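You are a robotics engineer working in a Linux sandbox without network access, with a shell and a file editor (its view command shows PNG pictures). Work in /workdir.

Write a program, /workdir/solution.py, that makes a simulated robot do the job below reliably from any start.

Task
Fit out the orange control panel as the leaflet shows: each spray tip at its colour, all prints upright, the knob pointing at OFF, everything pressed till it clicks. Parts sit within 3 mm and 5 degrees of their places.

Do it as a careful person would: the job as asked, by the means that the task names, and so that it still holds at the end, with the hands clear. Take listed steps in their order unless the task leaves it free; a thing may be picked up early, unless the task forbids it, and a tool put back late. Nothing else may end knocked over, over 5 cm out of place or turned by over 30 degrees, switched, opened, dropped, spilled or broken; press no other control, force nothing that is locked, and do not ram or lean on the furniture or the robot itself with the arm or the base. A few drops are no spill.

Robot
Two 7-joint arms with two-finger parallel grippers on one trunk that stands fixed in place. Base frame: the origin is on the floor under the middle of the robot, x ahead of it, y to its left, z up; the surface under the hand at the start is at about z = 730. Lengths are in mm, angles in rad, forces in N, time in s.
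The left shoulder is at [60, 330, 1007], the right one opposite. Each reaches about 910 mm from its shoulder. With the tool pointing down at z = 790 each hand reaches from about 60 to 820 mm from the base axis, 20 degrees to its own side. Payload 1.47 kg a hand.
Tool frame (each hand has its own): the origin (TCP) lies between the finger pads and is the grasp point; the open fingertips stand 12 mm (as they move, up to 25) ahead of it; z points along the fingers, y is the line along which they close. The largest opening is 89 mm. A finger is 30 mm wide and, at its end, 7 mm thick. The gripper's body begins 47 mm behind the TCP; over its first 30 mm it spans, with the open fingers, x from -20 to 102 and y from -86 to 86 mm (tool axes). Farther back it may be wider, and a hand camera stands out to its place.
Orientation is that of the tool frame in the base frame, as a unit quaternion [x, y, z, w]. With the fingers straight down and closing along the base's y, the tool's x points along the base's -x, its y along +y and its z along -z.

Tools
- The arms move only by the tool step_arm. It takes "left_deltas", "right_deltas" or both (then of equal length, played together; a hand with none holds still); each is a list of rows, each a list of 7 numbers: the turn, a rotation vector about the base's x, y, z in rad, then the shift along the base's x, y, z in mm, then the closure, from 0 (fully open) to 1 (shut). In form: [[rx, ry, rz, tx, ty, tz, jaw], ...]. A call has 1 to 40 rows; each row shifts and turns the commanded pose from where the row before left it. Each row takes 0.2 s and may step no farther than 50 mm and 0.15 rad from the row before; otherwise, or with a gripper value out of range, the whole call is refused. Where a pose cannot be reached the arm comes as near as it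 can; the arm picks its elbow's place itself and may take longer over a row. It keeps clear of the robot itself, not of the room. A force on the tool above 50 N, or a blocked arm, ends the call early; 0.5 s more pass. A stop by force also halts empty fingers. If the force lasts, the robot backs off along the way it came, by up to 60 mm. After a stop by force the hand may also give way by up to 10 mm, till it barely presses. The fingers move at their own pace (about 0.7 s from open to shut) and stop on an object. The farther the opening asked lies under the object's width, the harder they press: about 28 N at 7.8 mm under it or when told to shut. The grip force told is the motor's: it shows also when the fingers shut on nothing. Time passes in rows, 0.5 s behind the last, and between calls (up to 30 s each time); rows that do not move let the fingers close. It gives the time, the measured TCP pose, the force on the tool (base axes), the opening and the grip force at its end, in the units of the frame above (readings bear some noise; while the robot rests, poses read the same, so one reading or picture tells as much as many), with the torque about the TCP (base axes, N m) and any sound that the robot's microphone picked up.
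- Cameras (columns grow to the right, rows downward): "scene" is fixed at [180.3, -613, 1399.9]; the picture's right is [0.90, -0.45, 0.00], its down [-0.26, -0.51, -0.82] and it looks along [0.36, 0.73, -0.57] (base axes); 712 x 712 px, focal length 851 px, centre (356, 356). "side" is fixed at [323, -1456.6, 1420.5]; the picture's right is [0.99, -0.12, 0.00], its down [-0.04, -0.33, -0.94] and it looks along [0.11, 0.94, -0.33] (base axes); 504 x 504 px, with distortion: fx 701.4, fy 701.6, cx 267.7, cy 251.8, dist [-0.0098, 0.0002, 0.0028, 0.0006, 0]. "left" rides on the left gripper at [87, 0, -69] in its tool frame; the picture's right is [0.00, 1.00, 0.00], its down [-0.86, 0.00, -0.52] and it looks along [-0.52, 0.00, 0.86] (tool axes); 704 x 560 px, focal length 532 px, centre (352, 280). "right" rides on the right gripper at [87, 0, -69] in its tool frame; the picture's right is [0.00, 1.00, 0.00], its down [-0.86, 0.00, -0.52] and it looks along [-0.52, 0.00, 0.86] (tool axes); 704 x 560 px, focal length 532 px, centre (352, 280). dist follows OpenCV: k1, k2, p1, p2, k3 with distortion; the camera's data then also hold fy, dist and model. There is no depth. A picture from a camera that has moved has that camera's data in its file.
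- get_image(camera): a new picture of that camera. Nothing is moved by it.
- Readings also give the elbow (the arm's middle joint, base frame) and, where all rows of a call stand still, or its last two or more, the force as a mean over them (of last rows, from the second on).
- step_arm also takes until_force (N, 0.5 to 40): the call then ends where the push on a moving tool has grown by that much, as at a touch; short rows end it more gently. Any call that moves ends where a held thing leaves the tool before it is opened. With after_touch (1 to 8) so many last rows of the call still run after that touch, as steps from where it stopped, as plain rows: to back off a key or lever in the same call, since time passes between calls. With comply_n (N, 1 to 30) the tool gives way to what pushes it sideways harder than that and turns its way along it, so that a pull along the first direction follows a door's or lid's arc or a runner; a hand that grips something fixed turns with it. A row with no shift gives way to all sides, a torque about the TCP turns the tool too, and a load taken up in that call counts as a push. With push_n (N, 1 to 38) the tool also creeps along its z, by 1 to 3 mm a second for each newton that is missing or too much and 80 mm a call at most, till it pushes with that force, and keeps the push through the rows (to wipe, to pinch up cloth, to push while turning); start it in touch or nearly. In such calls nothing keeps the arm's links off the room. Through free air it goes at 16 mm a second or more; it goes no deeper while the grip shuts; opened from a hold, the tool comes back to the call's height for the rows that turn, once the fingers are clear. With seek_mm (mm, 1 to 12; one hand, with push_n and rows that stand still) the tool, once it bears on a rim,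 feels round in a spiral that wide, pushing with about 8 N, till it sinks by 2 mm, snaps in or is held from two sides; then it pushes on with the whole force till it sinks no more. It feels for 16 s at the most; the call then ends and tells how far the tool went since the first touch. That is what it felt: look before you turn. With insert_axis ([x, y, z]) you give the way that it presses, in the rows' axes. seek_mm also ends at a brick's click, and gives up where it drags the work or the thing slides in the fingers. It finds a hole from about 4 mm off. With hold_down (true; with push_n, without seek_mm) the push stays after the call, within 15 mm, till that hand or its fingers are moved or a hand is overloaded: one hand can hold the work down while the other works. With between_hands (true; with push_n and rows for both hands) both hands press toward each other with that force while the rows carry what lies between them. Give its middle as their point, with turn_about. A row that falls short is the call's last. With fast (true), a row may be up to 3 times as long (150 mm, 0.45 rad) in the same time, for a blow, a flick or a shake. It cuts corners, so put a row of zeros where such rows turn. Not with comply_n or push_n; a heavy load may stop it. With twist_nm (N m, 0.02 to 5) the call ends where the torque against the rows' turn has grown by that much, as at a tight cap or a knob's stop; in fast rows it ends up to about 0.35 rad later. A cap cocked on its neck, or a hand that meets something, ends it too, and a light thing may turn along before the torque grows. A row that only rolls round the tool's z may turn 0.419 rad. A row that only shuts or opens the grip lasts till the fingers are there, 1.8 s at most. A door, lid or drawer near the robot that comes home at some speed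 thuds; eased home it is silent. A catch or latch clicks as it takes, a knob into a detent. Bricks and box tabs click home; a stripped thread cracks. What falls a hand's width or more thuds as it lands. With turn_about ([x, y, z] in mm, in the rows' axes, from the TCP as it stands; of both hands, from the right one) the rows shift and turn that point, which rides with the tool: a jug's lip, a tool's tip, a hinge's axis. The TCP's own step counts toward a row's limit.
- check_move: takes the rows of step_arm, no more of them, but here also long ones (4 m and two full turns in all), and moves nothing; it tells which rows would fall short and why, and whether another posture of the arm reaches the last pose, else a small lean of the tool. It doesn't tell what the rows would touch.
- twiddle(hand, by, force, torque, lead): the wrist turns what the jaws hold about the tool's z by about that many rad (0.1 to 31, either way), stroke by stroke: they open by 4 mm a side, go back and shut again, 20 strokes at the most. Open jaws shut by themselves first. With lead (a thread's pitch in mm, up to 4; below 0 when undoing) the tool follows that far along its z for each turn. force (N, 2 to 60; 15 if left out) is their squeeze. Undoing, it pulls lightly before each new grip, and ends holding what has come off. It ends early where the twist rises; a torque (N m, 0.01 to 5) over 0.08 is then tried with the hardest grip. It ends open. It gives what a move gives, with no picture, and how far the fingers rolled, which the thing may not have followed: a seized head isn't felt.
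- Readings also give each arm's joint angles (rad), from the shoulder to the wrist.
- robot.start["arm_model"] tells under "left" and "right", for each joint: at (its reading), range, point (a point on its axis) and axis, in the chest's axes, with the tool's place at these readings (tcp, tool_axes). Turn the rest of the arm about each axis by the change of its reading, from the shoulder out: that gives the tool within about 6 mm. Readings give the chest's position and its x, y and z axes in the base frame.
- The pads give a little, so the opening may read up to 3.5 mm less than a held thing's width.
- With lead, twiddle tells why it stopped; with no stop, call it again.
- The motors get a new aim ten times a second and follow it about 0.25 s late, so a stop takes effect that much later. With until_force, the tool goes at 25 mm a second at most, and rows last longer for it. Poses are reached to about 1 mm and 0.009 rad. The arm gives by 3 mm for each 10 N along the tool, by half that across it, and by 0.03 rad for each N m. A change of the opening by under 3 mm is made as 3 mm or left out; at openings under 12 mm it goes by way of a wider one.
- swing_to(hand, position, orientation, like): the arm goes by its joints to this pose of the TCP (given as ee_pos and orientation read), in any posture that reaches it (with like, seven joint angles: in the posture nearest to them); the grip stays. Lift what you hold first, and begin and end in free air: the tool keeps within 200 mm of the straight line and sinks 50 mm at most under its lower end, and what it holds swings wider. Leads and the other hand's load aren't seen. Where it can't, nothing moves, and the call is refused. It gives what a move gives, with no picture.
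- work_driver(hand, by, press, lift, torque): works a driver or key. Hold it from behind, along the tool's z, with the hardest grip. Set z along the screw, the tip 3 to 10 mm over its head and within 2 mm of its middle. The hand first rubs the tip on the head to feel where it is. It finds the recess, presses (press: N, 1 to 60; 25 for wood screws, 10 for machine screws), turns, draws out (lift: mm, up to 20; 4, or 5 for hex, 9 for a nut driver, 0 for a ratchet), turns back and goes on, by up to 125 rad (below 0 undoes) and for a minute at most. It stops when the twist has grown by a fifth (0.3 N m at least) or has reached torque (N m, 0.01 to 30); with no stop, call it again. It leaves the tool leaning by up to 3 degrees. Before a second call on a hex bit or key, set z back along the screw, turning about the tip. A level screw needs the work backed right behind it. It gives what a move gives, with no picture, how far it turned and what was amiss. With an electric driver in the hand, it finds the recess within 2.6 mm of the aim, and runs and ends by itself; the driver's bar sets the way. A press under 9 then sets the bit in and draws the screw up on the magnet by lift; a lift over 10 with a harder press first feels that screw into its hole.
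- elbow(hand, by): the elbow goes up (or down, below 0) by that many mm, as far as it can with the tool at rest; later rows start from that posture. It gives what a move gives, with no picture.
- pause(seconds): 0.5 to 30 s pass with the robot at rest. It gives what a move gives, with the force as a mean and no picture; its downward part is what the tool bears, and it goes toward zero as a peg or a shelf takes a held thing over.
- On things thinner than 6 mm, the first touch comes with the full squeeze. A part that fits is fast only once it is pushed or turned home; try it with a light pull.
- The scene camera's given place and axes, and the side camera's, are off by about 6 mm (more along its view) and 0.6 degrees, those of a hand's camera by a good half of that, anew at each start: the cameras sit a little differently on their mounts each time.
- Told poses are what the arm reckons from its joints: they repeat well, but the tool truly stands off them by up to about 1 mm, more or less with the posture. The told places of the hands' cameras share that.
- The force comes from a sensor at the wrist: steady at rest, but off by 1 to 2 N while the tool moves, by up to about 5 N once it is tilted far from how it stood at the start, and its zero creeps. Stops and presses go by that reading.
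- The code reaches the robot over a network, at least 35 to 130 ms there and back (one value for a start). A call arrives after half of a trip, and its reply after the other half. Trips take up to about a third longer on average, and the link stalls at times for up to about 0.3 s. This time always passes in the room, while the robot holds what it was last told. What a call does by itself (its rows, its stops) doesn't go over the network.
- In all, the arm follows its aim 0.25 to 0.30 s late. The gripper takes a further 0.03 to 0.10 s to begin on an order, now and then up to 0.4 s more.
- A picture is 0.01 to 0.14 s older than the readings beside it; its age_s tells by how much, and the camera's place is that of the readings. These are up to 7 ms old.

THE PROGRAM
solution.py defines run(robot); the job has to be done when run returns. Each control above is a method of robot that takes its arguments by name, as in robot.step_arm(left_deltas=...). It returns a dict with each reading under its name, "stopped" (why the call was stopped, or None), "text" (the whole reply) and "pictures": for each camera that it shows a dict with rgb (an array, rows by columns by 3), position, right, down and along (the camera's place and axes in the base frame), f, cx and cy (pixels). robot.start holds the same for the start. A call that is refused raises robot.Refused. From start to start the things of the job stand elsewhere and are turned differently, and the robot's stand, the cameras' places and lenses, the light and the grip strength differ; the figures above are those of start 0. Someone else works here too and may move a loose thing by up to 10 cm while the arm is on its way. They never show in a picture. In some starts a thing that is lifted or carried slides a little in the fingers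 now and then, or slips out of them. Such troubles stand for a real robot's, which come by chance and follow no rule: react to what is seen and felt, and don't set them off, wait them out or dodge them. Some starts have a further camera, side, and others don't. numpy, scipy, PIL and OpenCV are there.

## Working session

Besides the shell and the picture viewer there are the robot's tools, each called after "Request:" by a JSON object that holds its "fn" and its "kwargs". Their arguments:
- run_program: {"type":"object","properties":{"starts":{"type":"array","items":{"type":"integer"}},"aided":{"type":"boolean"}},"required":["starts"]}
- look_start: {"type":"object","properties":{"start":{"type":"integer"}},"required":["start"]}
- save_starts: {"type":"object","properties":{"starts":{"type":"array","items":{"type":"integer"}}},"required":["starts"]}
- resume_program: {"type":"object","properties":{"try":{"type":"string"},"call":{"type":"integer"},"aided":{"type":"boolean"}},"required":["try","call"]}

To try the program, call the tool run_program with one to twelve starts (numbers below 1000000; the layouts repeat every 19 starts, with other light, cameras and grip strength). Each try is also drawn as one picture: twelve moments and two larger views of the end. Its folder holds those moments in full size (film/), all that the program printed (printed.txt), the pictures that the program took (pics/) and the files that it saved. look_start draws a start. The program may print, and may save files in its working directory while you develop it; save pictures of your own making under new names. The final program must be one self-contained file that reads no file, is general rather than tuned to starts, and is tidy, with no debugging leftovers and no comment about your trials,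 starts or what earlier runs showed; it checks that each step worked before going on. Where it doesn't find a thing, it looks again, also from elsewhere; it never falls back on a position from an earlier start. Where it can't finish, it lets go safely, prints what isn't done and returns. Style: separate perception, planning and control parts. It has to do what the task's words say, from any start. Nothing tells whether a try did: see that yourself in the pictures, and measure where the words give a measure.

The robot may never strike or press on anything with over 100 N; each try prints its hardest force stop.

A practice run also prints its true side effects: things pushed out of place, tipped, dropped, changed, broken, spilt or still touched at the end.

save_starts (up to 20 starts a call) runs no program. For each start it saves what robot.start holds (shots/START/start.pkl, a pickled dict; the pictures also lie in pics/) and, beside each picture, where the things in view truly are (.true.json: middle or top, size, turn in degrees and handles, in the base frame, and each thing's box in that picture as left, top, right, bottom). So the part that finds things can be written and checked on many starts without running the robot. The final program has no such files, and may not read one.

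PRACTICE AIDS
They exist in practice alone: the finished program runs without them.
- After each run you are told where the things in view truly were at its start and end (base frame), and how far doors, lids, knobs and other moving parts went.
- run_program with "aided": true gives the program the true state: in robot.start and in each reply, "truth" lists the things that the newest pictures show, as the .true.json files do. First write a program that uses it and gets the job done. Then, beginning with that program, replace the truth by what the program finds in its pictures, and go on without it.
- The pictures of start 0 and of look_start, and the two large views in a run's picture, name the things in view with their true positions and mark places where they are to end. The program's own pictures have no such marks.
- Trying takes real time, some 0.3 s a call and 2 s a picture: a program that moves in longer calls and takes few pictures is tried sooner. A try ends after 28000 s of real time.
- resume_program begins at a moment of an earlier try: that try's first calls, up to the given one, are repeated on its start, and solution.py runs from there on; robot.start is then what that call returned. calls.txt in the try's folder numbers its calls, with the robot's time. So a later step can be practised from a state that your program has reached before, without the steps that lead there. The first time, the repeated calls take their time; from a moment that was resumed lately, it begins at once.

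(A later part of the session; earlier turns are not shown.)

```bash
cd /workdir && cat src/35_prints.py src/36_close.py src/60_control.py
```

```text
def fit_print(kind, pose, view):
    """The pose, turned about its axis and slid across it so that the part's print lies on the picture's.

    Returns it with how well they match, from 0 to 1.
    """
    step, spare = 0.25, 10
    half = int(max(np.linalg.norm(np.vstack(mark), axis=1).max() for mark in kind.marks) / step) + 8

    def detail(image, size):
        return cv2.GaussianBlur(image, (0, 0), size / step) - cv2.GaussianBlur(image, (0, 0), 3 * size / step)

    line = np.arange(-half - spare, half + spare + 1) * step
    pixels = view.project(carry(pose, np.stack(np.meshgrid(line, line, [kind.shape.face]), -1)[:, :, 0]))
    light = np.log(sample(view.rgb, pixels)[..., 1] + 25) * kind.ink
    drawings = [np.zeros((2 * half + 1,) * 2, np.uint8) for _ in kind.marks]
    for drawing, mark in zip(drawings, kind.marks):
        for corners in mark:
            cv2.fillPoly(drawing, [np.int32(np.round(16 * (corners / step + half)))], 1, shift=4)

    def matches(angles, size):
        picture = np.tanh(detail(light, size) / 0.08) * np.float32(view.shows(pixels))
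        templates = [np.tanh(detail(np.float32(drawing), size) / 0.25) for drawing in drawings]
        for angle in angles:
            warp = cv2.getRotationMatrix2D((half, half), -np.degrees(angle), 1)
            maps = [cv2.matchTemplate(picture, cv2.warpAffine(t, warp, t.shape) / np.abs(t).sum(), cv2.TM_CCORR)
                    for t in templates]
            slip = np.mean([cv2.minMaxLoc(response)[3] for response in maps], 0) - spare
            yield np.mean([response.max() for response in maps]), angle, *(slip * step)

    if not kind.shape.head.is_round:
        match, angle, _, _ = max(matches((0, np.pi), 0.35))
        return pose @ turn(z=angle), match
    rough = max(matches(np.radians(np.arange(0, 360, 3)), 0.6))[1]
    fine = np.array(list(matches(rough + np.radians(np.arange(-8, 8.1, 0.4)), 0.3)))
    weights = (fine[:, 0] - np.percentile(fine[:, 0], 70)).clip(1e-9)
    _, angle, x, y = weights @ fine / weights.sum()
    return pose @ shift(x, y) @ turn(z=angle), fine[:, 0].max()


def read_labels(panel, views):
    """The colour of the label at each tip's hole."""
    shares = np.zeros((len(LABELS), len(TIP_COLOURS)))
    for row, label in zip(shares, LABELS):
        points = carry(panel, np.array([*label, 0]) + grid_of(3, 1) * (4, 0.8, 0))
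        for view in views_on(views, points.mean(0), 20):
            pixels = view.project(points)
            row += [sample(view.colours[COLOURS.index(name)], pixels[None]).mean() for name in TIP_COLOURS]
    return [TIP_COLOURS[k] for k in linear_sum_assignment(shares, maximize=True)[1]]


class Clutter:
    """Whatever else stands on the bench: the space through which no view shows the bare table."""

    LAYERS = np.arange(2.0, 100.0, 4.0)
    TALLEST = 70.0

    def __init__(self, views, known, open_table):
        bare, other = (np.zeros((len(self.LAYERS), *open_table.shape), np.uint8) for _ in range(2))
        for view in views:
            pixels = view.project(MAP_POINTS)
            seen = view.without(known, margin=6).shows(pixels) & open_table
            table, tape = (sample(view.colours[COLOURS.index(name)], pixels) > 100 for name in ("table", "yellow"))
            is_bare = (table & (np.abs(sample(view.lightness, pixels)) < 0.22)) | ndimage.binary_dilation(tape)
            is_bare = ndimage.binary_opening(is_bare | ~seen, iterations=2, border_value=1)
            eye = view.pose[:3, 3]
            for layer, height in enumerate(self.LAYERS[self.LAYERS < self.TALLEST]):
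                shrink = 1 - height / (eye[2] - TABLE_Z)
                warp = np.c_[shrink * np.eye(2), (1 - shrink) * (eye - MAP_POINTS[0, 0])[1::-1] / MAP_STEP]
                for votes, where in ((bare, seen & is_bare), (other, seen & ~is_bare)):
                    votes[layer] += cv2.warpAffine(np.uint8(where), warp, where.shape[::-1], flags=cv2.INTER_NEAREST)
        filled = np.logical_and.accumulate(other > 4 * bare, 0)
        filled &= ndimage.binary_opening(filled[3], np.ones((3, 3)))
        filled |= ndimage.binary_closing(filled, np.ones((1, 9, 9)))
        filled[0, 0, 0] = True
        self.gaps = np.float32(ndimage.distance_transform_edt(~filled, (4.0, MAP_STEP, MAP_STEP))) - 1

    def distance(self, points):
        cells = (points - MAP_POINTS[0, 0] - (0, 0, self.LAYERS[0])) / (MAP_STEP, MAP_STEP, 4.0)
        return ndimage.map_coordinates(self.gaps, np.moveaxis(cells, -1, 0)[[2, 0, 1]], order=1, mode="nearest")




LEGIBLE = 0.15


def with_print_read(kind, pose, view):
    """The pose with the turn that the part's print shows; None if glare or shadow hides that."""
    if not kind.has_print or pose[2, 2] < 0.8:
        return None
    read, match = fit_print(kind, pose, view)
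    return read if match > LEGIBLE else None


def find_panel(bench, view, held=()):
    """The panel's pose in a close view that has it about where it was, and how well the picture bears that out."""
    view = view.without([*held, *[(part.kind.shape, part.pose) for part in bench.loose]])
    panel = Assembly(bench.fitted_panel())

    def search(yaw, shifts):
        guess = bench.panel @ turn(z=yaw)
        merit = edge_likeness(panel, guess, view, shifts) * (1 - 0.012 * np.linalg.norm(shifts, axis=1))
        fit = fit_edges(panel, moved(guess, shifts[merit.argmax()]), [view], (3, 3, 0.2, 0.001, 0.001, 0.015),
                        (7, 5, 3, 2, 1.5))
        return fit.pose, fit.support * (fit.count > 60)

    found = [search(0, grid_of(12, 0.6))]
    if found[0][1] < 0.4:
        found += [search(yaw, grid_of(24, 0.7)) for yaw in np.radians((-4, -2, 0, 2, 4))]
    return max(found, key=lambda entry: entry[1])


def sight_closely(part, view):
    """A closer sighting of a part near its last known pose, with its print read."""
    kind, doubt = part.kind, 0.3

    def sight(guesses, reach):
        return Sighting(kind, *best_fit(kind.shape, guesses, [view], reach, ON_TABLE, doubt))

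    seen = sight([part.pose], 8)
    if seen.score < 0.4:
        turned = [nudged(part.pose, np.r_[0, 0, 0, yaw * UP]) for yaw in np.radians(np.arange(0, 360, 15))]
        floor = np.r_[part.middle[:2], carry(part.pose, kind.shape.rim_points)[:, 2].min()]
        seen = better_of(seen, sight(turned, 30))
        seen = better_of(seen, sight(guesses_at(kind, kind.all_rests, floor, kind.shape.middle), 20))
    if (read := with_print_read(kind, seen.pose, view)) is not None:
        seen = sight([read], 0)
    seen = sight_leaning(seen, [view], doubt)
    if (read := with_print_read(kind, seen.pose, view)) is not None:
        seen.pose[:3, :3] = read[:3, :3]
    elif kind.shape.head.is_round:
        seen.pose = spun_like(seen.pose, part.pose)
    return seen


def sight_neighbours(bench, part, view):
    """Bring up to date what lies close to a part, since the fingers have to pass it."""
    for other in bench.loose:
        if other is not part and gap_xy(other.pose, part.pose) < 80:
            seen = sight_at(other.kind, [other.pose], [view], 3, doubt=0.3)
            other.pose = seen.pose if seen and seen.score > 0.45 else other.pose
    if bench.rack is not None and gap_xy(bench.rack, part.pose) < 160:
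        bare = view.without([(other.kind.shape, other.pose) for other in bench.loose])
        fit = fit_edges(RACK, bench.rack, [bare], (1, 1, 0.3, 0.001, 0.001, 0.01))
        bench.rack = fit.pose if fit.support > 0.5 and fit.count > 100 else bench.rack


@dataclass
class Load:
    """A part in the fingers: its pose in the tool frame, and the direction there that was up as it was taken."""
    kind: Kind
    pose: np.ndarray
    up: np.ndarray


def sight_in_hand(load, view):
    """The part's pose in the tool frame, and its support. It may have slid along the pads from where it was."""
    kind, pose, closing = load.kind, view.tool @ load.pose, view.tool[:3, 1]
    aside = unit(np.cross(closing, view.tool[:3, :3] @ load.up))
    axes = np.stack([aside, closing, np.cross(aside, closing)], 1)
    shape = Squashed(kind.shape, (view.opening + 0.3) / kind.shape.head.width[0]) if kind.is_soft else kind.shape
    spin = 0.1 if kind is KNOB else 0.01
    fit = fit_edges(shape, pose, [view], (1.5, 0.3, 0.4, 0.005, 0.02, spin), (6, 4, 3, 2, 1.5), axes)

    def surprise(twist):
        way = np.linalg.norm(twist[:3]) + 15 * abs(twist[3:] @ closing)
        return min(0.025 * way ** 2, 0.12 + 0.004 * way)

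    sight = unit(pose[:3, 3] - view.pose[:3, 3])
    slides = np.outer(np.arange(-12, 12.1, 0.3), unit(np.cross(closing, sight)))
    guesses = [nudged(pose, np.r_[depth * sight, pitch * closing])
               for depth in range(-6, 13, 3) for pitch in np.arange(-0.45, 0.46, 0.09)]
    merits = np.array([edge_likeness(shape, guess, view, slides) for guess in guesses])
    slid = max((fit_edges(shape, moved(guesses[k], slides[merits[k].argmax()]), [view],
                          (3, 0.3, 3, 0.02, 0.1, spin), (6, 4, 3, 2, 1.5), axes)
                for k in np.argsort(-merits.max(1))[:4]), key=lambda other: other.support)
    fit = max(fit, slid, key=lambda other: other.support - surprise(twist_between(pose, other.pose)))
    if kind.shape.head.is_round and (read := with_print_read(kind, fit.pose, view)) is not None:
        fit.pose[:3, :3] = read[:3, :3]
    return inverse(view.tool) @ fit.pose, fit.support


def sight_seated(bench, seat, view):
    """A sighting of the part that has just been put into the seat, with its print read."""
    kind, guess = seat.kind, bench.panel @ seat.local @ shift(z=1.5)
    seen = Sighting(kind, *best_fit(kind.shape, [guess], [view], 1, (1, 1, 1, 0.02, 0.02, 0.05), doubt=0.5))
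    if (read := with_print_read(kind, seen.pose, view)) is not None:
        seen.pose[:3, :3] = read[:3, :3]
    return seen


# =============================================================================
# Control
# =============================================================================


class Setback(Exception):
    """A step did not work; the job looks again and retries."""


TROUBLES = (Setback, ValueError, cv2.error)


class Hand:
    """One arm with its gripper and camera."""

    def __init__(self, robot, name, room):
        self.robot, self.name = robot, name
        self.kin = Kinematics(robot.start["arm_model"][name], np.array(robot.start["chest position"], float))
        self.planner = ArmPlanner(self.kin, room)
        self.camera = Camera()
        self.other = None
        self.load = None
        self.closure = 0.0
        self.read(robot.start)
        self.aim = self.pose.copy()

    def read(self, reply):
        def reading(key):
            return np.array(reply[f"{self.name}_{key}"], float)
        self.pose = frame(Rotation.from_quat(reading("orientation")).as_matrix(), reading("ee_pos"))
        self.joints = reading("joint angles")
        self.force = reading("mean force" if f"{self.name}_mean force" in reply else "wrist_force")
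        self.opening = float(reading("opening"))
        self.squeeze = float(reading("gripper_force"))
        self.stopped = reply.get("stopped")
        self.fell_short = "out of reach" in reply["text"]
        self.heard = str(reply.get("heard") or "")

    @property
    def has_grip(self):
        return self.squeeze > 3

    def check_load(self):
        if self.load and not self.has_grip:
            kind, self.load = self.load.kind, None
            raise Setback(f"the {kind.name} slipped out of the fingers")

    def step(self, rows, **options):
        try:
            self.read(self.robot.step_arm(**{f"{self.name}_deltas": rows}, **options))
        except self.robot.Refused as refusal:
            self.aim = self.pose.copy()
            raise Setback(f"a move of the {self.name} hand was refused") from refusal
        if self.stopped or self.fell_short or "push_n" in options:
            self.aim = self.pose.copy()
        self.check_load()

    def rows_to(self, goal, pace):
        spin, way = turn_between(self.aim, goal), goal[:3, 3] - self.aim[:3, 3]
        count = int(np.clip(np.ceil(max(np.linalg.norm(way) / pace, np.linalg.norm(spin) / 0.12)), 1, 38))
        return [[*(spin / count).tolist(), *(way / count).tolist(), self.closure]] * count

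    def still(self, count=1):
        return [[0.0] * 6 + [self.closure]] * count

    def line(self, goal, pace=30.0, until_force=None):
        """Go straight to the goal; False if something stopped the hand on the way."""
        rows = self.rows_to(goal, pace)
        self.aim = goal.copy()
        if until_force:
            self.step(rows, until_force=until_force)
        else:
            self.step(rows + self.still())
        return not self.stopped

    def settle(self, goal, tolerance=0.4, tries=5):
        """Take out what is left between the fingertips and their goal, a little at a time."""
        tips = (0, 0, 25)
        for _ in range(tries):
            miss, spin = carry(goal, tips) - carry(self.pose, tips), turn_between(self.pose, goal)
            if np.linalg.norm(miss * (1, 1, 0.5)) < tolerance and np.linalg.norm(spin) < 0.012:
                break
            self.line(nudged(self.aim, np.r_[0.7 * miss, spin * (np.linalg.norm(spin) > 0.008)]))

    def lower_to(self, goal):
        if not self.line(goal, pace=5.0, until_force=6):
            note('met', twist_between(goal, self.pose), self.force)
            raise Setback(f"the {self.name} hand met something on its way down")
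        if np.linalg.norm(goal[:3, 3] - self.pose[:3, 3]) > 6:
            raise Setback(f"the {self.name} hand fell short")

    def feel_down(self, depth, force):
        """Go down until something is touched, by `depth` at most."""
        self.line(moved(self.aim, -depth * UP), pace=1.0, until_force=force)

    def push(self, force, lean=0.0, **options):
        """Push down. As the arm gives it drags the work outward, which a lean toward the shoulder makes up for."""
        inward = unit((self.kin.shoulder - self.pose[:3, 3]) * (1, 1, 0))
        self.step(self.still(3), push_n=force, insert_axis=unit(lean * inward - UP).tolist(), **options)

    def ease_off(self):
        self.rise(0.6 * max(self.force[2], 0))

    def rise(self, height):
        goal = moved(self.aim, height * UP)
        if not self.line(goal):
            self.line(goal)
        self.aim = self.pose.copy()

    def pull_free(self, height):
        """Lift what has just been gripped; False if it is stuck."""
        goal = moved(self.aim, height * UP)
        return any(self.line(goal, pace=5.0, until_force=4) for _ in range(2))

    def rest(self):
        self.step(self.still(2))

    def set_opening(self, opening):
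        self.closure = float(np.clip(1 - (opening - 0.5) / FULL_OPENING, 0, 1)) if opening > 0 else 1.0
        self.step(self.still(2))

    def let_go(self, opening):
        self.load = None
        self.set_opening(opening)

    def leave_below(self):
        """Set what the hand holds, if anything, on whatever lies under it."""
        if self.load:
            self.line(moved(self.aim, (TABLE_Z - self.pose[2, 3]) * UP), pace=5.0, until_force=3)
            self.let_go(self.opening + 10)
            self.get_clear()

    def look(self):
        self.rest()
        return View(self.robot.get_image(camera=self.name)["pictures"][self.name], self.pose, self.opening, self.camera)

    def has_way_to(self, posture):
        return self.planner.route(self.joints, posture, self.other.planner.outline(self.other.joints))

    def swing_leg(self, posture, goal=None, halvings=3):
        """One swing; where the robot refuses it, the same way in halves."""
        goal = self.kin.pose_at(posture) if goal is None else goal
        try:
            self.read(self.robot.swing_to(hand=self.name, position=goal[:3, 3].tolist(), like=posture.tolist(),
                                          orientation=Rotation.from_matrix(goal[:3, :3]).as_quat().tolist()))
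        except self.robot.Refused as refusal:
            note('refused', halvings, str(refusal), str(self.joints.round(2)), str(posture.round(2)))
            if not halvings:
                raise Setback(f"the {self.name} arm can't swing there") from refusal
            self.swing_leg((self.joints + posture) / 2, None, halvings - 1)
            self.swing_leg(posture, goal, halvings - 1)
        self.aim = self.pose.copy()
        self.check_load()
        if self.stopped:
            raise Setback(f"the {self.name} arm was stopped on its way")

    def swing(self, goal, posture):
        """Go by the joints to a pose in free air."""
        route = self.has_way_to(posture)
        if route is None:
            raise Setback(f"the {self.name} arm has no clear way")
        for stop in route[:-1]:
            self.swing_leg(stop)
        self.swing_leg(posture, goal)

    def get_clear(self):
        """Go up into free air, and higher still until the arm has a way back to its rest."""
        if self.pose[2, 3] < TABLE_Z + 130:
            self.rise(TABLE_Z + 150 - self.pose[2, 3])
        for _ in range(3):
            if not self.has_way_to(self.planner.rest_posture):
                self.rise(60)

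    def raise_elbow(self):
        """An elbow that is folded inward goes up, once the wrist has been rolled away from its limit."""
        if abs(self.joints[2]) > 1.5:
            roll = self.joints - [0, 0, 0, 0, 0, 0, 1.3 * np.sign(self.joints[6])]
            self.line(self.kin.pose_at(roll))
            self.read(self.robot.elbow(hand=self.name, by=200))
            upright = np.r_[self.joints[0] + self.joints[2], 0, 0, self.joints[3:]]
            self.swing(self.kin.pose_at(upright), upright)

    @property
    def is_parked(self):
        return np.linalg.norm(self.planner.rest_pose[:3, 3] - self.pose[:3, 3]) < 20

    def park(self):
        if not self.is_parked:
            self.swing(self.planner.rest_pose, self.planner.rest_posture)

    def take_over(self):
        self.other.park()
```

```bash
cd /workdir && cat src/45_room.py src/47_grasps.py
```

```text
@dataclass
class Solid:
    """A box, or a cylinder along z, centred on its pose."""
    pose: np.ndarray
    half: tuple
    is_round: bool = False

    def distance(self, points):
        local = (points - self.pose[:3, 3]) @ self.pose[:3, :3]
        if self.is_round:
            out = np.stack([np.hypot(local[..., 0], local[..., 1]) - self.half[0],
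                            np.abs(local[..., 2]) - self.half[2]], -1)
        else:
            out = np.abs(local) - self.half
        return np.linalg.norm(np.maximum(out, 0), axis=-1) + np.minimum(out.max(-1), 0)


@dataclass
class Room:
    """The wall at the left and the leaflets at the back. Until they are seen, they are taken to be close."""
    wall_y: float = 490.0
    leaflets: list = field(default_factory=lambda: [shift(710, y, TABLE_Z) for y in (-400, 0, 400)])

    def distance(self, points):
        nearest = self.wall_y - points[..., 1]
        for leaflet in self.leaflets:
            x, y, z = np.moveaxis(carry(inverse(leaflet), points), -1, 0)
            ahead = z * np.sin(LEAFLET_LEAN) - x * np.cos(LEAFLET_LEAN)
            beside, above = np.abs(y) - LEAFLET_WIDTH / 2 - 5, z - LEAFLET_HEIGHT
            nearest = np.minimum(nearest, np.maximum.reduce([ahead, beside, above]))
        return nearest


def spread(poses, points):
    """The points of a frame at each of several poses."""
    return np.einsum("nij,pj->npi", poses[:, :3, :3], points) + poses[:, None, :3, 3]


def clearance(points, solids, within):
    """For each row of points, the least distance to any of the solids, up to `within`."""
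    least = np.full(points.shape[:2], float(within))
    low = points[..., 2] < TABLE_Z + Clutter.TALLEST + within
    if low.any():
        points = points[low]
        centre = points.mean(0)
        extent = np.linalg.norm(points - centre, axis=1).max() + within
        for solid in solids:
            if solid.distance(centre[None])[0] < extent:
                least[low] = np.minimum(least[low], solid.distance(points))
    return least.min(1)


class ArmPlanner:
    """Postures and joint-space routes of one arm that keep off the room and the other arm."""

    ARM_MARGIN = 12.0
    WANTED_GAPS = (6, 25, 115, 20, 30)
    HAND = np.vstack(gripper_points(FULL_OPENING))[::5]

    def __init__(self, kinematics, room):
        self.kin = kinematics
        self.room = room
        side = np.sign(kinematics.shoulder[1])
        self.rest_pose = shift(340, 300 if side > 0 else -400, 1050) @ turn(z=-1.3 * side) @ TOOL_DOWN
        self.rest_posture = self.kin.solve(self.rest_pose[None], self.kin.seeds(self.rest_pose[None], 0.0))[0][0]
        self.parked_arm = None

    def arm_room(self, q):
        centres, radii = self.kin.balls(q)
        return (np.minimum(self.room.distance(centres), centres[..., 2] - TABLE_Z - 45) - radii).min(1)

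    def strain(self, q):
        """A cost for postures that are swivelled, stretched or close to the room."""
        return 0.15 * np.abs(q[:, 2]) + 0.3 * (1.0 - q[:, 3]).clip(0) + 0.3 * (1 - self.arm_room(q) / 50).clip(0)

    def postures(self, poses, leads=()):
        """The best posture for each pose, and whether it holds also at the pose's leads (shifted poses)."""
        poses = np.asarray(poses, float).reshape(-1, 4, 4)
        best, found = np.zeros((len(poses), 7)), np.zeros(len(poses), bool)
        knuckle = poses[:, :3, 3] - 247 * poses[:, :3, 2]
        open_ = np.linalg.norm(knuckle - self.kin.shoulder, axis=1) < 715
        for swivel in self.kin.SWIVELS:
            rows = np.flatnonzero(open_ & ~found)
            if not len(rows):
                break
            q, good = self.kin.solve(poses[rows], self.kin.seeds(poses[rows], swivel))
            good &= self.arm_room(q) > self.ARM_MARGIN
            if self.parked_arm and good.any():
                good[good] = (self.gaps(q[good], self.parked_arm)[:, 3:] > self.WANTED_GAPS[3:]).all(1)
            for lead in leads:
                if good.any():
                    there, fine = self.kin.solve(lead[rows[good]], q[good], rounds=10)
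                    smooth = np.abs(there - q[good]).max(1) < 0.9
                    good[good] = fine & smooth & (self.arm_room(there) > self.ARM_MARGIN)
            best[rows[good]], found[rows[good]] = q[good], True
        return best, found

    def gaps(self, q, other):
        """For rows of joint angles: how far arm and hand keep off the room, the table and the other arm."""
        hand = spread(self.kin.forward(q)[0], self.HAND)
        centres, radii = self.kin.balls(q)
        apart = np.linalg.norm(centres[:, :, None] - other[0], axis=-1) - radii[:, None] - other[1]
        hand_apart = np.linalg.norm(hand[:, :, None] - other[0], axis=-1) - other[1]
        return np.stack([self.arm_room(q), self.room.distance(hand).min(1), hand[..., 2].min(1) - TABLE_Z,
                         apart.min((1, 2)), hand_apart.min((1, 2))], 1)

    def straightened(self, start, end, legs):
        """Postures from start to end whose tool keeps near the straight line, or None."""
        guesses = np.linspace(start, end, legs + 1)
        poses = self.kin.forward(guesses)[0]
        for pose, share in zip(poses[1:-1], np.arange(1, legs) / legs):
            wanted = poses[0] * (1 - share) + poses[-1] * share
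            pose[:3, :3] = swing_onto(pose[:3, 2], wanted[:3, 2]) @ pose[:3, :3]
            pose[:3, 3] = wanted[:3, 3]
        q, good = self.kin.solve(poses[1:-1], guesses[1:-1], keep_swivel=False)
        return [*q, end] if good.all() else None

    def route(self, start, end, other):
        """Postures to swing through from start to end, or None. `other` is the other arm as (centres, radii)."""
        wanted = np.minimum(self.WANTED_GAPS, self.gaps(np.array([start, end]), other).min(0) - 4)

        def free(a, b):
            return (self.gaps(np.linspace(a, b, 25), other) >= wanted).all()

        if free(start, end):
            return [end]
        for legs in (2, 4):
            stops = self.straightened(start, end, legs)
            if stops and all(free(a, b) for a, b in zip([start] + stops, stops)):
                return stops
        ends = self.kin.forward(np.array([start, end]))[0][:, :3, 3]
        spots = [(min(p[0], 520), np.clip(p[1], -400, self.room.wall_y - 220), 1000) for p in (ends.mean(0), *ends)]
        q, found = self.postures([moved(turn(z=yaw) @ TOOL_DOWN, spot) for spot in spots + [self.rest_pose[:3, 3]]
                                  for yaw in np.arange(-3, 3.1, 0.75)])
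        q = sorted(q[found], key=lambda via: np.abs(via - start).max() + np.abs(via - end).max())
        firsts, lasts = [via for via in q if free(start, via)], [via for via in q if free(via, end)]
        for first, last in sorted(itertools.product(firsts, lasts), key=lambda pair: np.abs(pair[0] - pair[1]).max()):
            if first is last:
                return [first, end]
            if free(first, last):
                return [first, last, end]
        return None

    def outline(self, q):
        """The whole arm as (centres, radii), for the other arm to avoid."""
        centres, radii = self.kin.balls(q[None])
        hand = carry(self.kin.pose_at(q), [(20, 0, -100), (0, 0, -20)])
        return np.vstack([centres[0], hand]), np.r_[radii, 100, 70]


def viewing_poses(target, distance, slants, yaws):
    """Tool poses whose camera looks at the target, slanted from the vertical by each of the slants."""
    camera_ahead = CAMERA_MOUNT @ shift(z=distance)
    lean = np.arctan2(-CAMERA_MOUNT[0, 2], CAMERA_MOUNT[2, 2])
    poses = []
    for slant, yaw in itertools.product(slants, yaws):
        tool = turn(z=yaw) @ turn(y=lean - slant) @ TOOL_DOWN
        poses.append(moved(tool, np.asarray(target, float) - (tool @ camera_ahead)[:3, 3]))
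    return np.array(poses)


PITCHES = (0, 12, -12, 24, -24, 36, -33, 48)


@dataclass(eq=False)
class Grasp:
    """A way to put the fingers to a part: the tool's pose in the part's frame, and the opening there."""
    pose: np.ndarray
    width: float
    cost: float = 0.0
    gaps: tuple = (5.0, 2.5)
    is_rough: bool = False


def pinch(pitch, width, span, floors, cost, slide=0.0, least=2.5):
    """The grasp at a pitch whose pads cover most of the part's axis over the span, or None if it is too slight.

    `floors` are the surfaces that the fingertips keep off, each as (direction, distance from the part's origin).
    """
    tool = turn(y=np.radians(pitch)) @ TOOL_DOWN
    across, along = tool[:3, 0], tool[:3, 2]
    tips = grid_of(30, 0.5)[:, [0, 2, 1]]
    for direction, distance in floors:
        tips = tips[tips @ direction + 15 * abs(across @ direction) <= distance - 0.8]
    line = np.linspace(*span, 12)[:, None] * UP - tips[:, None]
    aside, depth = line @ across, -line @ along
    covered = np.minimum((13 - np.abs(aside)) / 5, (depth - 1.5) / 2.5).clip(0, 1).mean(1) * (span[1] - span[0])
    astray = np.abs(aside.mean(1) - slide) * (2.0 if slide else 0.15) + 0.1 * np.abs(depth.mean(1) - 7.5)
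    best = np.argmax(np.minimum(covered, 9) - astray)
    if covered[best] < least:
        return None
    cost += 0.02 * abs(slide) + 1.5 / covered[best]
    return Grasp(moved(tool, tips[best] - fingertip_reach(width) * along), width, cost)


def turning_pinch(pitch, width, span, floor, next_floor):
    """A slanted grasp that takes a part off one floor and, turned, lets it go on or just over the next."""
    for drop, least in ((0, 2.5), (4, 2.5), (8, 2.5), (8, 1.0)):
        if grasp := pinch(pitch, width, span, [floor, (next_floor[0], next_floor[1] + drop)], 0.2, least=least):
            return grasp
    return None


@cache
def grasps_of(kind):
    """Grasps on the part's head: from above, from below, from the side, and slanted for turning it over."""
    shape, head = kind.shape, kind.shape.head
    span, top = (head.low, head.high), (UP, shape.high)
    level, tilted, bottom = ((-UP, min(-shape.low, depth)) for depth in (2.0, kind.well_in, 11.0))
    grasps = []
    for k in range(1 if head.is_round else 4):
        width, breadth = head.width[(k + 1) % len(head.width)], head.width[k % len(head.width)]
        found = [pinch(0, width, span, [level], 0.0, slide) for slide in (0, -7, 7)]
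        found += [pinch(pitch, width, span, [tilted], 0.05) for pitch in PITCHES if pitch]
        found += [pinch(180 + pitch, width, span, [top], 0.0) for pitch in (0, 20, -20)]
        for sign in (1, -1):
            side = (np.array([-sign, 0, 0]), breadth / 2)
            found += [pinch(sign * pitch, width, span, [side], 0.0, slide)
                      for pitch in (90, 70, 110) for slide in (0, -7, 7)]
            found += [pinch(sign * 90, width, span, [side], 0.1, sign * slide) for slide in (11, 14)]
            found += [turning_pinch(sign * pitch, width, span, side, bottom) for pitch in (35, 45, 55)]
            found += [turning_pinch(sign * pitch, width, span, top, side) for pitch in (125, 135, 145)]
        grasps += [replace(grasp, pose=turn(z=k * np.pi / 2) @ grasp.pose) for grasp in found if grasp]
    return grasps


def rough_grasp(skin, tips):
    """The grasp with the middle of the fingertips at a pose, on a part with these surface points; None if it slips."""
    points = carry(inverse(tips), skin)
    x, y, z = points[(np.abs(points[:, 0]) < 17) & (points[:, 2] < 2)].T
    on_pad = (np.abs(x) < 12.5) & (z < -2.5) & (z > -30)
    if not on_pad.any():
        return None
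    touches = [np.c_[x, z][on_pad & (side * y > (side * y).max() - 0.15)] for side in (1, -1)]
    if not all(map(len, touches)):
        return None
    width, middles = round(2 * np.ptp(y)) / 2, np.array([touch.mean(0) for touch in touches])
    skew = np.arctan2(np.linalg.norm(middles[0] - middles[1]), width)
    length = min(np.ptp(touch, axis=0).max() for touch in touches)
    cost = 0.7 + skew + 0.4 * (1 - length / 8).clip(0) + 0.04 * np.abs(middles[:, 0]).max()
    pose = tips @ shift(0, y.max() - width / 2, -fingertip_reach(width))
    return Grasp(pose, width, cost, (4.0, 2.5), is_rough=True) if skew < 0.45 else None


@cache
def rough_grasps(kind):
    """Grasps by a part's ends, corners or stem, which only serve to get it out of a tight place."""
    shape, grasps = kind.shape, []
    skin = np.array([(*xy, z) for tier in shape.tiers for xy in along_polygon(tier.outline(), 1.2)[0]
                     for z in np.linspace(tier.low, tier.high, 8)])
    for rest in kind.all_rests:
        middle = carry(rest, (0, 0, shape.middle))
        count = 4 if not shape.head.is_round else 1 if abs(rest[2, 2]) > 0.5 else 24
        for k, pitch, slide, share in itertools.product(range(count), np.radians(PITCHES), range(-20, 21, 5), (0, 0.6)):
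            height = 1 + share * middle[2] + 15 * abs(np.sin(pitch))
            tips = shift(*middle[:2]) @ turn(z=k * 2 * np.pi / count) @ shift(slide, 0, height) @ turn(y=pitch)
            grasps.append(rough_grasp(skin, inverse(rest) @ tips @ TOOL_DOWN))
    return list(filter(None, grasps))


@cache
def presses_of(kind):
    """Ways to set the fingertips on a part's head: flat, or with their lower edge. They straddle a bore or a paddle."""
    head = kind.shape.head
    raised = kind is ROCKER
    height = head.high if raised else kind.shape.high
    presses = []
    for k, pitch in itertools.product(range(1 if head.is_round else 4), PITCHES):
        opening = kind.shape.tiers[-1].width[(k + 1) % 2] + 3.0 if raised else 9.0 if head.bore and pitch else 0.0
        edge = shift(15 * np.sign(pitch), 0, -fingertip_reach(opening))
        pose = turn(z=k * np.pi / 2) @ shift(z=height) @ turn(y=np.radians(pitch)) @ TOOL_DOWN @ edge
        presses.append(Grasp(pose, opening, 0.2 * (pitch != 0), (0.0,)))
    return presses


@cache
def shoving_grasps():
    """The shut fingers, just over the table, with a flat side toward y."""
    grasps = []
    for flip, pitch, aside in itertools.product((0, np.pi), PITCHES, (0, -8, 8)):
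        tool = turn(z=flip) @ turn(y=np.radians(pitch)) @ TOOL_DOWN
        x, _, z = carry(tool, gripper_points(0.0)[0]).T
        step = (aside - x[z < z.min() + 14].mean(), 0, 2.5 - z.min())
        grasps.append(Grasp(moved(tool, step), 0.0, 0.03 * abs(aside), (0.0,)))
    return grasps


def solids_of(shape, pose):
    return [Solid(pose @ shift(z=(tier.low + tier.high) / 2),
                  (tier.width[0] / 2, tier.width[-1] / 2, (tier.high - tier.low) / 2), tier.is_round)
            for tier in shape.tiers]


@dataclass
class Hold:
    """A hand at a part, with the opening to come with and the arm's posture high over it.

    `spin` turns the grasp about the part's axis; `rise` is how far the table keeps the tool above the grasp.
    """
    grasp: Grasp
    spin: float
    tool: np.ndarray
    rise: float
    opening: float = 0.0
    hand: str = ""
    posture: np.ndarray = None
    cost: float = 0.0

    @property
    def is_deep(self):
        return self.rise < 3


@dataclass
class Transfer:
    """A part is taken with one hold and left at a pose with another."""
    take: Hold
    leave: Hold
    pose: np.ndarray
    cost: float


def cost_of(transfers):
    return sum(transfer.cost for transfer in transfers)


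class PartPlanner:
    """Finds how a part gets to its seat, by way of free places on the table where one grasp can't do it."""

    LIFT = 110.0
    SPINS = np.radians(np.arange(0, 360, 15))

    def __init__(self, arms, bench, part=None):
        self.arms, self.bench = arms, bench
        self.solids = bench.solids(but=part)

    @staticmethod
    def candidates(pose, grasps, spins):
        """Each (grasp, spin, tool's pose, rise) with which the hand comes from above.

        The tool is raised as far as the fingertips need to clear the table.
        """
        spun = np.array([pose @ turn(z=spin) for spin in spins])
        for grasp in grasps:
            tools = spun @ grasp.pose
            for k in np.flatnonzero((tools[:, 2, 2] < -np.cos(1.06)) & (np.abs(tools[:, 2, 1]) < 0.2)):
                lowest = (gripper_points(grasp.width)[0] @ tools[k, 2, :3]).min() + tools[k, 2, 3]
                if (rise := max(TABLE_Z + 0.7 - lowest, 0)) < 9:
                    yield grasp, spins[k], moved(tools[k], rise * UP), rise

    def room_for(self, tools, opening):
        """The cost of the tight spots round the hand as it comes down to each pose; inf where it doesn't fit."""
        fingers, rest = (spread(tools, points) for points in gripper_points(opening))
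        solids = [*self.solids, self.bench.clutter]
        tight, *above = (clearance(fingers + rise * UP, [*solids, self.bench.room], 5) for rise in (1.4, 5, 9.5))
        beside = np.min(above, 0)
        around = np.minimum(self.bench.room.distance(rest), rest[..., 2] - TABLE_Z).min(1)
        around = np.minimum(around, clearance(rest, solids, 20))
        cost = 0.6 * (1 - beside / 5).clip(0) + 0.5 * (1 - around / 20).clip(0)
        for tool in self.bench.bad_holds:
            apart = np.linalg.norm(tools[:, :3, 3] - tool[:3, 3], axis=1) / 8
            cost += np.exp(-apart ** 2 - (np.linalg.norm(tools[:, :3, :3] - tool[:3, :3], axis=(1, 2)) / 0.6) ** 2)
        return np.where((np.minimum(tight, beside) > 1.2) & (around > 5), cost, np.inf)

    def holds(self, kind, pose, grasps=None, tilt_cost=0.3):
        """Every way for a hand to be at a part that has this pose."""
        spins = self.SPINS if kind.shape.head.is_round else self.SPINS[:1]
        return self.holds_among(self.candidates(pose, grasps or grasps_of(kind), spins), tilt_cost)

    def holds_among(self, candidates, tilt_cost=0.3):
        """The candidates for which a hand has room and reach."""
        groups, fitting = defaultdict(list), []
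        for grasp, spin, tool, rise in candidates:
            groups[grasp.width, grasp.gaps].append(Hold(grasp, spin, tool, rise))
        for (width, gaps), group in groups.items():
            tools = np.array([hold.tool for hold in group])
            costs = np.array([self.room_for(tools, width + 2 * gap) + 0.15 * (gaps[0] - gap) for gap in gaps])
            tilts = np.arccos(-tools[:, 2, 2].clip(-1, 1)) * np.where(tools[:, 2, 0] < 0, 1.4, 1.0)
            entries = zip(group, width + 2 * np.take(gaps, costs.argmin(0)), costs.min(0) + tilt_cost * tilts ** 2)
            fitting += [replace(hold, opening=opening, cost=cost + 0.2 * hold.rise)
                        for hold, opening, cost in entries if np.isfinite(cost)]
        if not fitting:
            return []
        high, middle, low = (np.array([moved(hold.tool, share * self.LIFT * UP) for hold in fitting])
                             for share in (1, 0.5, 0))
        holds = []
        for name, arm in self.arms.items():
            postures, found = arm.postures(high, leads=[middle, low])
            holds += [replace(hold, hand=name, posture=posture, cost=hold.cost + strain)
                      for hold, posture, strain, fine in zip(fitting, postures, arm.strain(postures), found) if fine]
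        return holds

    def takes(self, kind, pose, grasps=None):
        """The holds that are deep enough to pick the part up."""
        return [hold for hold in self.holds(kind, pose, grasps) if hold.is_deep]

    def rough_holds(self, kind, pose, most=12):
        return sorted(self.takes(kind, pose, rough_grasps(kind)), key=lambda hold: hold.cost + hold.grasp.cost)[:most]

    @staticmethod
    def best_transfer(kind, takes, leaves, pose):
        """The cheapest pair of holds with one hand and one grasp; a print also keeps its turn in the hand."""
        def key(hold):
            return hold.hand, hold.grasp, hold.spin * kind.has_print
        cheapest = {key(hold): hold for hold in sorted(leaves, key=lambda hold: -hold.cost)}
        transfers = [Transfer(take, cheapest[key(take)], pose, 1 + take.grasp.cost + take.cost + cheapest[key(take)].cost)
                     for take in takes if take.is_deep and key(take) in cheapest]
        return min(transfers, key=lambda transfer: transfer.cost, default=None)

    def free_places(self, count=2):
        """Clear spots on the table in front, where both hands reach well."""
        spots = np.array([(x, y, TABLE_Z) for x in range(320, 530, 15) for y in range(-140, 330, 15)], float)
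        room = clearance(spots[:, None] + 10 * UP, [*self.solids, self.bench.clutter], 100)
        merit = np.minimum(room, 70) - 0.08 * np.linalg.norm(spots[:, :2] - (420, 60), axis=1)
        places = []
        for _ in range(count):
            places.append(spots[merit.argmax()])
            merit[np.linalg.norm(spots - places[-1], axis=1) < 90] = -np.inf
        return places

    def stopovers(self, kind, pose):
        """Poses on the table at which the part may be taken anew."""
        rests = [(kind.standing, 6 if kind.has_print else 1)]
        rests += [(rest, 8) for rest in kind.lying if pose[2, 2] < 0.7]
        rests += [(kind.inverted, 4)] * int(pose[2, 2] < -0.7)
        return [moved(turn(z=yaw) @ rest, spot) for spot in self.free_places() for rest, turns in rests
                for yaw in np.arange(turns) * 2 * np.pi / turns]

    def route(self, kind, pose, at_seat, seat, most=np.inf):
        """The cheapest chain of transfers from the pose to the seat, where the holds `at_seat` fit.

        None if there is none that costs less than `most`.
        """
        stops, first = self.stopovers(kind, pose), self.takes(kind, pose)
        rough = self.rough_holds(kind, pose) if len(first) < 12 else []

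        @cache
        def holds_at(k):
            if k < 0:
                return first + rough
            rests_alike = abs(stops[k][2, 2] - pose[2, 2]) < 0.5
            return self.holds(kind, stops[k], grasps_of(kind) + list({hold.grasp for hold in rough if rests_alike}))

        best, best_cost = None, most
        frontier, visited = [(0.0, -1, [])], set()
        while frontier:
            frontier.sort(key=lambda entry: entry[0])
            cost, here, chain = frontier.pop(0)
            if here in visited or cost + 1.3 >= best_cost:
                continue
            visited.add(here)
            if not kind.has_print or (stops[here] if chain else pose)[2, 2] > 0.9:
                last = self.best_transfer(kind, holds_at(here), at_seat, seat)
                if last and cost + last.cost < best_cost:
                    best, best_cost = chain + [last], cost + last.cost
            if cost + 2.6 < best_cost and holds_at(here):
                for k in set(range(len(stops))) - visited:
                    step = self.best_transfer(kind, holds_at(here), holds_at(k), stops[k])
                    if step:
                        frontier.append((cost + step.cost, k, chain + [step]))
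        return best

    def way_down(self, hand, kind, grasp):
        """How a hand that holds a part with this grasp can put it on the table: (hold, the part's pose), or None."""
        poses = [moved(turn(z=yaw) @ rest, spot) for spot in self.free_places()
                 for rest in kind.all_rests for yaw in np.arange(8) * np.pi / 4]
        ways = [(hold, pose) for pose in poses for hold in self.holds(kind, pose, [grasp]) if hold.hand == hand]
        return min(ways, key=lambda way: way[0].cost - 0.5 * way[1][2, 2], default=None)

    def shoves_along(self, part, way):
        """The transfers by which the shut fingers slide the part in a direction, by 20 mm more each."""
        rim = carry(part.pose, part.kind.shape.rim_points[::3])
        behind = part.middle + (((rim - part.middle) @ way).min() - 17) * way
        start = shift(*behind[:2], TABLE_Z) @ turn(z=np.arctan2(-way[0], way[1]))
        gaps = clearance(rim + np.arange(0, 125, 5)[:, None, None] * way,
                         [*self.solids, self.bench.clutter, self.bench.room], 5)
        takes = self.holds_among(self.candidates(start, shoving_grasps(), self.SPINS[:1]))
        for length in range(20, 101, 20):
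            if not takes or gaps[:length // 5 + 4].min() < gaps[0] - 1:
                return
            end = moved(start, (length + 8) * way)
            leaves = self.holds_among(self.candidates(end, {hold.grasp for hold in takes}, self.SPINS[:1]))
            takes = [take for take in takes if any((take.hand, take.grasp) == (to.hand, to.grasp) for to in leaves)]
            if takes:
                yield self.best_transfer(part.kind, takes, leaves, moved(part.pose, length * way))

    def shove(self, part):
        """The best way to slide a part from a tight place to where the fingers fit round it, or None.

        A round part on its side goes straight only along its axis or across it.
        """
        rolls = part.kind.shape.head.is_round and abs(part.pose[2, 2]) < 0.5
        least, options = 2 * len(self.takes(part.kind, part.pose)), []
        for angle in heading(part.pose, 2) + self.SPINS[::6] if rolls else self.SPINS[::2]:
            for transfer in self.shoves_along(part, turn(z=angle)[:3, 0]):
                count = len(self.takes(part.kind, transfer.pose))
                if count > least:
                    options.append((transfer.cost + gap_xy(part.pose, transfer.pose) / 200 + 8 / count, transfer))
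        return min(options, key=lambda option: option[0])[1] if options else None
```

```bash
cd /workdir && cat dev/notes.py dev/drops.py dev/lib.py dev/edit.py; ls runs | tail -20
```

```text
import pickle as _pk
def _fmt(x):
    if isinstance(x,np.ndarray):
        if x.shape==(6,): return '[%.1f %.1f %.1f|%.1f %.1f %.1f]'%(*x[:3],*np.degrees(x[3:]))
        return '['+' '.join('%.1f'%v for v in x.ravel())+']'
    if isinstance(x,(float,np.floating)): return '%.2f'%x
    return str(x).replace('np.float64','')
_calls=[0]; _out=open('notes.txt','w')
def note(*a): _out.write('%d '%_calls[0]+' '.join(map(_fmt,a))+'\n'); _out.flush()
def pitch_of(g):
    if g.is_rough: return 'E%d_%d'%(round(np.degrees(np.arccos(abs(g.pose[2,1]).clip(0,1)))),g.width)
    return int(round(np.degrees(np.arctan2(g.pose[2,0],-g.pose[2,2]))))
class _Counting:
    def __init__(s,r): s._r=r
    def __getattr__(s,n):
        f=getattr(s._r,n)
        if n in('start','Refused'): return f
        def g(**k):
            _calls[0]+=1; r=f(**k)
            if r.get('heard'): note('HEARD',r['heard'])
            if r.get('stopped') and 'as was asked' not in r['stopped']: note('STOPPED',r['stopped'][:200])
            return r
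        return g
_run=run
def run(robot):
    import traceback
    try: _run(_Counting(robot))
    except Exception: note(traceback.format_exc()[-900:]); print('CRASH')

import os as _os
_KN={k.name:k for k in KINDS}
def _save(job):
    b=job.bench
    np.savez_compressed('clutter.npz',g=np.float16(np.minimum(b.clutter.gaps,101)))
    _pk.dump(dict(wall=b.room.wall_y,leaf=b.room.leaflets,panel=b.panel,rack=b.rack,loose=[(p.kind.name,p.pose,p.score) for p in b.loose],
      seats=[(s.kind.name,s.filled,s.home) for s in b.seats],cams={n:(h.camera.mount,h.camera.tint,h.closure) for n,h in job.hands.items()}),open('state%d.pkl'%_calls[0],'wb'))
_nm=Job.next_move
def _next(self,*a): _save(self); return _nm(self,*a)
Job.next_move=_next
def _resume(d,c,state=None,patch=None):
    work=Job.work
    def do(job):
        S=_pk.load(open(f'/workdir/runs/{d}/state{state or c}.pkl','rb')); b=job.bench; _calls[0]=c
        b.room.wall_y,b.room.leaflets,b.panel,b.rack=S['wall'],S['leaf'],S['panel'],S['rack']
        b.loose=[Sighting(_KN[n],p,s) for n,p,s in S['loose']]
        b.steps=leaflet_steps([n.split()[0] for n,_,_ in S['seats'][-5:]])
        for s,(n,f,h) in zip(b.seats,S['seats']): s.filled,s.home=f,h
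        for n,h in job.hands.items(): h.camera.mount,h.camera.tint,h.closure=S['cams'][n]
        b.clutter=Clutter.__new__(Clutter); b.clutter.gaps=np.float32(np.load(f'/workdir/runs/{d}/clutter.npz')['g'])
        if patch: patch(job)
        work(job)
    Job.work=do
_look=Hand.look
def _look2(self):
    v=_look(self); open('views.pkl','ab').write(_pk.dumps((_calls[0],self.name,v.tool,v.opening,self.camera.mount.copy(),self.camera.tint.copy(),self.load and (self.load.kind.name,self.load.pose,self.load.up)))); return v
Hand.look=_look2

import random as _rnd
_dropped=set(); _R=_rnd.Random(); _P=(0.55,0.2)
_bring=Job.bring; _take=Fitter.take; _gover=Fitter.go_over; _plan=[None]
def _bring2(self,seat,part,route):
    if not _dropped: _R.seed(float(part.pose[0,3]))
    if seat not in _dropped:
        _dropped.add(seat); r=_R.random(); _plan[0]='lift' if r<_P[0] else 'over' if r<_P[0]+_P[1] else None
    _bring(self,seat,part,route)
def _drop(hand):
    note('DROP',_plan[0],hand.pose[:3,3]); _plan[0]=None; hand.set_opening(hand.opening+16); hand.rest()
def _take2(self,part,hold):
    ok=_take(self,part,hold)
    if ok and _plan[0]=='lift':
        hand=self.hands[hold.hand]
        hand.line(nudged(hand.aim,np.r_[0,0,_R.uniform(-30,0),hand.aim[:3,1]*_R.uniform(-.3,.3)])); _drop(hand)
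    return ok
def _gover2(self,hold):
    hand=_gover(self,hold)
    if hand.load and _plan[0]=='over': _drop(hand)
    return hand
Job.bring,Fitter.take,Fitter.go_over=_bring2,_take2,_gover2
Job.MOST_SETBACKS=5
import pickle,sys,glob,time,os,json
_src=''.join(open(f).read() for f in sorted(glob.glob('/workdir/src/*.py')))
exec(compile(_src,'ALL','exec'))
open('/workdir/tmp/ALL.py','w').write(_src)
np.set_printoptions(precision=2,suppress=True,linewidth=170)
def middle_of(x): return x.middle
def rundir(s):
    return sorted(d for d in glob.glob(f'/workdir/runs/0*_start{s}') if os.path.exists(d+'/log.pkl') and int(d.split('/')[-1][:3])>=8)[0]
def loadlog(s): return pickle.load(open(rundir(s)+'/log.pkl','rb'))
def told(pic):
    return frame(Rotation.from_matrix(np.array([pic['right'],pic['down'],pic['along']]).T).as_matrix(),pic['position'])
def tr(D,name): return [t for t in D['truth'] if name in t['name']]
def kind_of(t):
    for k in KINDS:
        if all(w in t['name'] for w in k.name.split()) and t['name']!='control panel': return k
def mounts(): return pickle.load(open('/workdir/tmp/mounts.pkl','rb'))
def loadviews(s,tags=('survey',),calibrated=True):
    D=loadlog(s); cams={h:Camera() for h in ('left','right')}
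    if calibrated:
        C=mounts()
        for h in cams: cams[h].mount=C[s,h][0]
    V=[View(l['pic'],l['pose'],l['opening'],cams[l['hand']]) for l in D['log'] if l['tag'] in tags]
    for c in cams.values(): learn_tint(c,[v for v in V if v.camera is c])
    return D,V,cams
def show(m): return np.ascontiguousarray(m[::-1,::-1])
KN={k.name:k for k in KINDS}
def loadbench(s):
    f=f'/workdir/tmp/bench{s}.pkl'
    P,R,wall,leaf,S=pickle.load(open(f'/workdir/tmp/scene{s}.pkl','rb'))
    TR=pickle.load(open('/workdir/tmp/truth.pkl','rb'))
    b=Bench(Room(wall,leaf),P,R)
    for n,p in TR[s][1:]:
        c=[Sighting(KN[n],q,sc) for m,q,sc in S if m==n and np.linalg.norm(middle_of(Sighting(KN[n],q,0))-middle_of(Sighting(KN[n],p,0)))<7]
        x=c[0] if c else Sighting(KN[n],p,0)
        if KN[n].has_print: x.pose=p
        b.loose.append(x)
    b.clutter=Clutter.__new__(Clutter)
    if not os.path.exists(f):
        D,V,cams=loadviews(s,('survey','panel'))
        pickle.dump(np.float16(Clutter(V,b.things(),(b.room.distance(MAP_POINTS)>8)&(MAP_POINTS[...,0]>250)).gaps),open(f,'wb'))
    b.clutter.gaps=np.float32(pickle.load(open(f,'rb')))
    st=pickle.load(open(f'/workdir/shots/{s}/start.pkl','rb'))
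    arms={h:ArmPlanner(Kinematics(st['arm_model'][h],np.array(st['chest position'],float)),b.room) for h in ('left','right')}
    for a,o in (('left','right'),('right','left')): arms[a].parked_arm=arms[o].outline(arms[o].rest_posture)
    return b,arms
def pitch_of(g):
    z=g.pose[:3,2]
    if g.is_rough: return 'E%d_%d'%(round(np.degrees(np.arccos(abs(g.pose[2,1]).clip(0,1)))),g.width)
    return int(round(np.degrees(np.arctan2(g.pose[2,0],-g.pose[2,2]))))
def runviews(run):
    d=glob.glob(f'/workdir/runs/{run}*')[0]; out={}
    files={int(os.path.basename(f).split('_')[0]):f for f in glob.glob(d+'/pics/*.png') if not os.path.basename(f).startswith('000')}
    f=open(d+'/views.pkl','rb'); recs=[]
    while True:
        try: recs.append(pickle.load(f))
        except EOFError: break
    loads={}
    for (c,h,tool,op,mount,tint,*ld),k in zip(recs,sorted(files)):
        out[c]=(files[k],tool,op,Camera(mount,tint)); loads[c]=Load(KN[ld[0][0]],*ld[0][1:]) if ld and ld[0] else None
    def get(c):
        f,tool,op,cam=out[c]; j=json.load(open(f[:-4]+'.json')); j['rgb']=cv2.imread(f)[:,:,::-1].copy()
        return View(j,tool,op,cam)
    get.calls=sorted(out); get.dir=d; get.loads=loads
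    return get
def state(run,c):
    d=glob.glob(f'/workdir/runs/{run}*')[0]
    cs=sorted(int(os.path.basename(f)[5:-4]) for f in glob.glob(d+'/state*.pkl')); return pickle.load(open(d+'/state%d.pkl'%max(x for x in cs if x<=c),'rb'))
def crop(v,things=(),centre=None,r=110,out=440,gamma=.6,label=''):
    c=v.project(np.asarray(centre if centre is not None else things[0][1][:3,3],float)); k=out/(2*r)
    M=np.array([[k,0,out/2-k*(c[0]-.5)-.5],[0,k,out/2-k*(c[1]-.5)-.5]])
    im=cv2.warpAffine((255*(v.rgb/255).clip(0,1)**gamma).astype(np.uint8)[...,::-1].copy(),M,(out,out),flags=cv2.INTER_CUBIC)
    for sh,p in things:
        for u in v.edges_of(sh,p)[1]: cv2.circle(im,tuple(np.int32((u-c)*k+out/2)),0,(0,255,0),-1)
    cv2.putText(im,str(label),(5,18),0,.55,(255,255,0),1)
    return im
def sheet(tiles,n=4,f='/workdir/tmp/m1.jpg'):
    tiles=list(tiles)
    while len(tiles)%n: tiles.append(0*tiles[0])
    cv2.imwrite(f,np.vstack([np.hstack(tiles[i:i+n]) for i in range(0,len(tiles),n)]),[1,90])

def benchat(run,c):
    S=state(run,c); d=glob.glob(f'/workdir/runs/{run}*')[0]; b=Bench(Room(S['wall'],S['leaf']),S['panel'],S['rack'])
    b.loose=[Sighting(KN[n],p,s) for n,p,s in S['loose']]; b.steps=leaflet_steps([n.split()[0] for n,_,_ in S['seats'][-5:]])
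    for s,(n,f,h) in zip(b.seats,S['seats']): s.filled,s.home=f,h
    b.clutter=Clutter.__new__(Clutter); b.clutter.gaps=np.float32(np.load(d+'/clutter.npz')['g'])
    st=pickle.load(open('/workdir/shots/%d/start.pkl'%(int(d.split('start')[-1])%19),'rb'))
    arms={h:ArmPlanner(Kinematics(st['arm_model'][h],np.array(st['chest position'],float)),b.room) for h in ('left','right')}
    for a,o in (('left','right'),('right','left')): arms[a].parked_arm=arms[o].outline(arms[o].rest_posture)
    return b,arms
def dots(im,v,shape,pose,cc,r,col=(0,255,0)):
    out=im.shape[0]
    for u in v.edges_of(shape,pose)[1]: cv2.circle(im,tuple(np.int32((u-cc)*out/(2*r)+out/2)),1,col,-1)
def inhand(get,c,r=130,out=480,pose=None):
    v=get(c); L=get.loads[c]; k=L.kind
    if pose is None: pose=sight_in_hand(L,v)[0]
    p=v.tool@pose; im=crop(v,[],p[:3,3],r=r,out=out,label=c); sh=Squashed(k.shape,(v.opening+.3)/k.shape.head.width[0]) if k.is_soft else k.shape
    dots(im,v,sh,p,v.project(p[:3,3]),r); return im

def sub(f,a,b,n=1):
    s=open(f).read(); assert s.count(a)>=1,(f,a); open(f,'w').write(s.replace(a,b) if n==0 else s.replace(a,b,n))
def between(f,a,b,new):
    s=open(f).read(); i=s.index(a); j=s.index(b,i) if b else len(s); open(f,'w').write(s[:i]+new+s[j:])
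018_start0
019_start0
020_start1
020_start2
020_start3
020_start4
021_start1
022_start1
023_start1
024_start24
024_start25
024_start26
024_start27
024_start28
024_start29
025_start28
026_start0
026_start3
026_start5
026_start9
```

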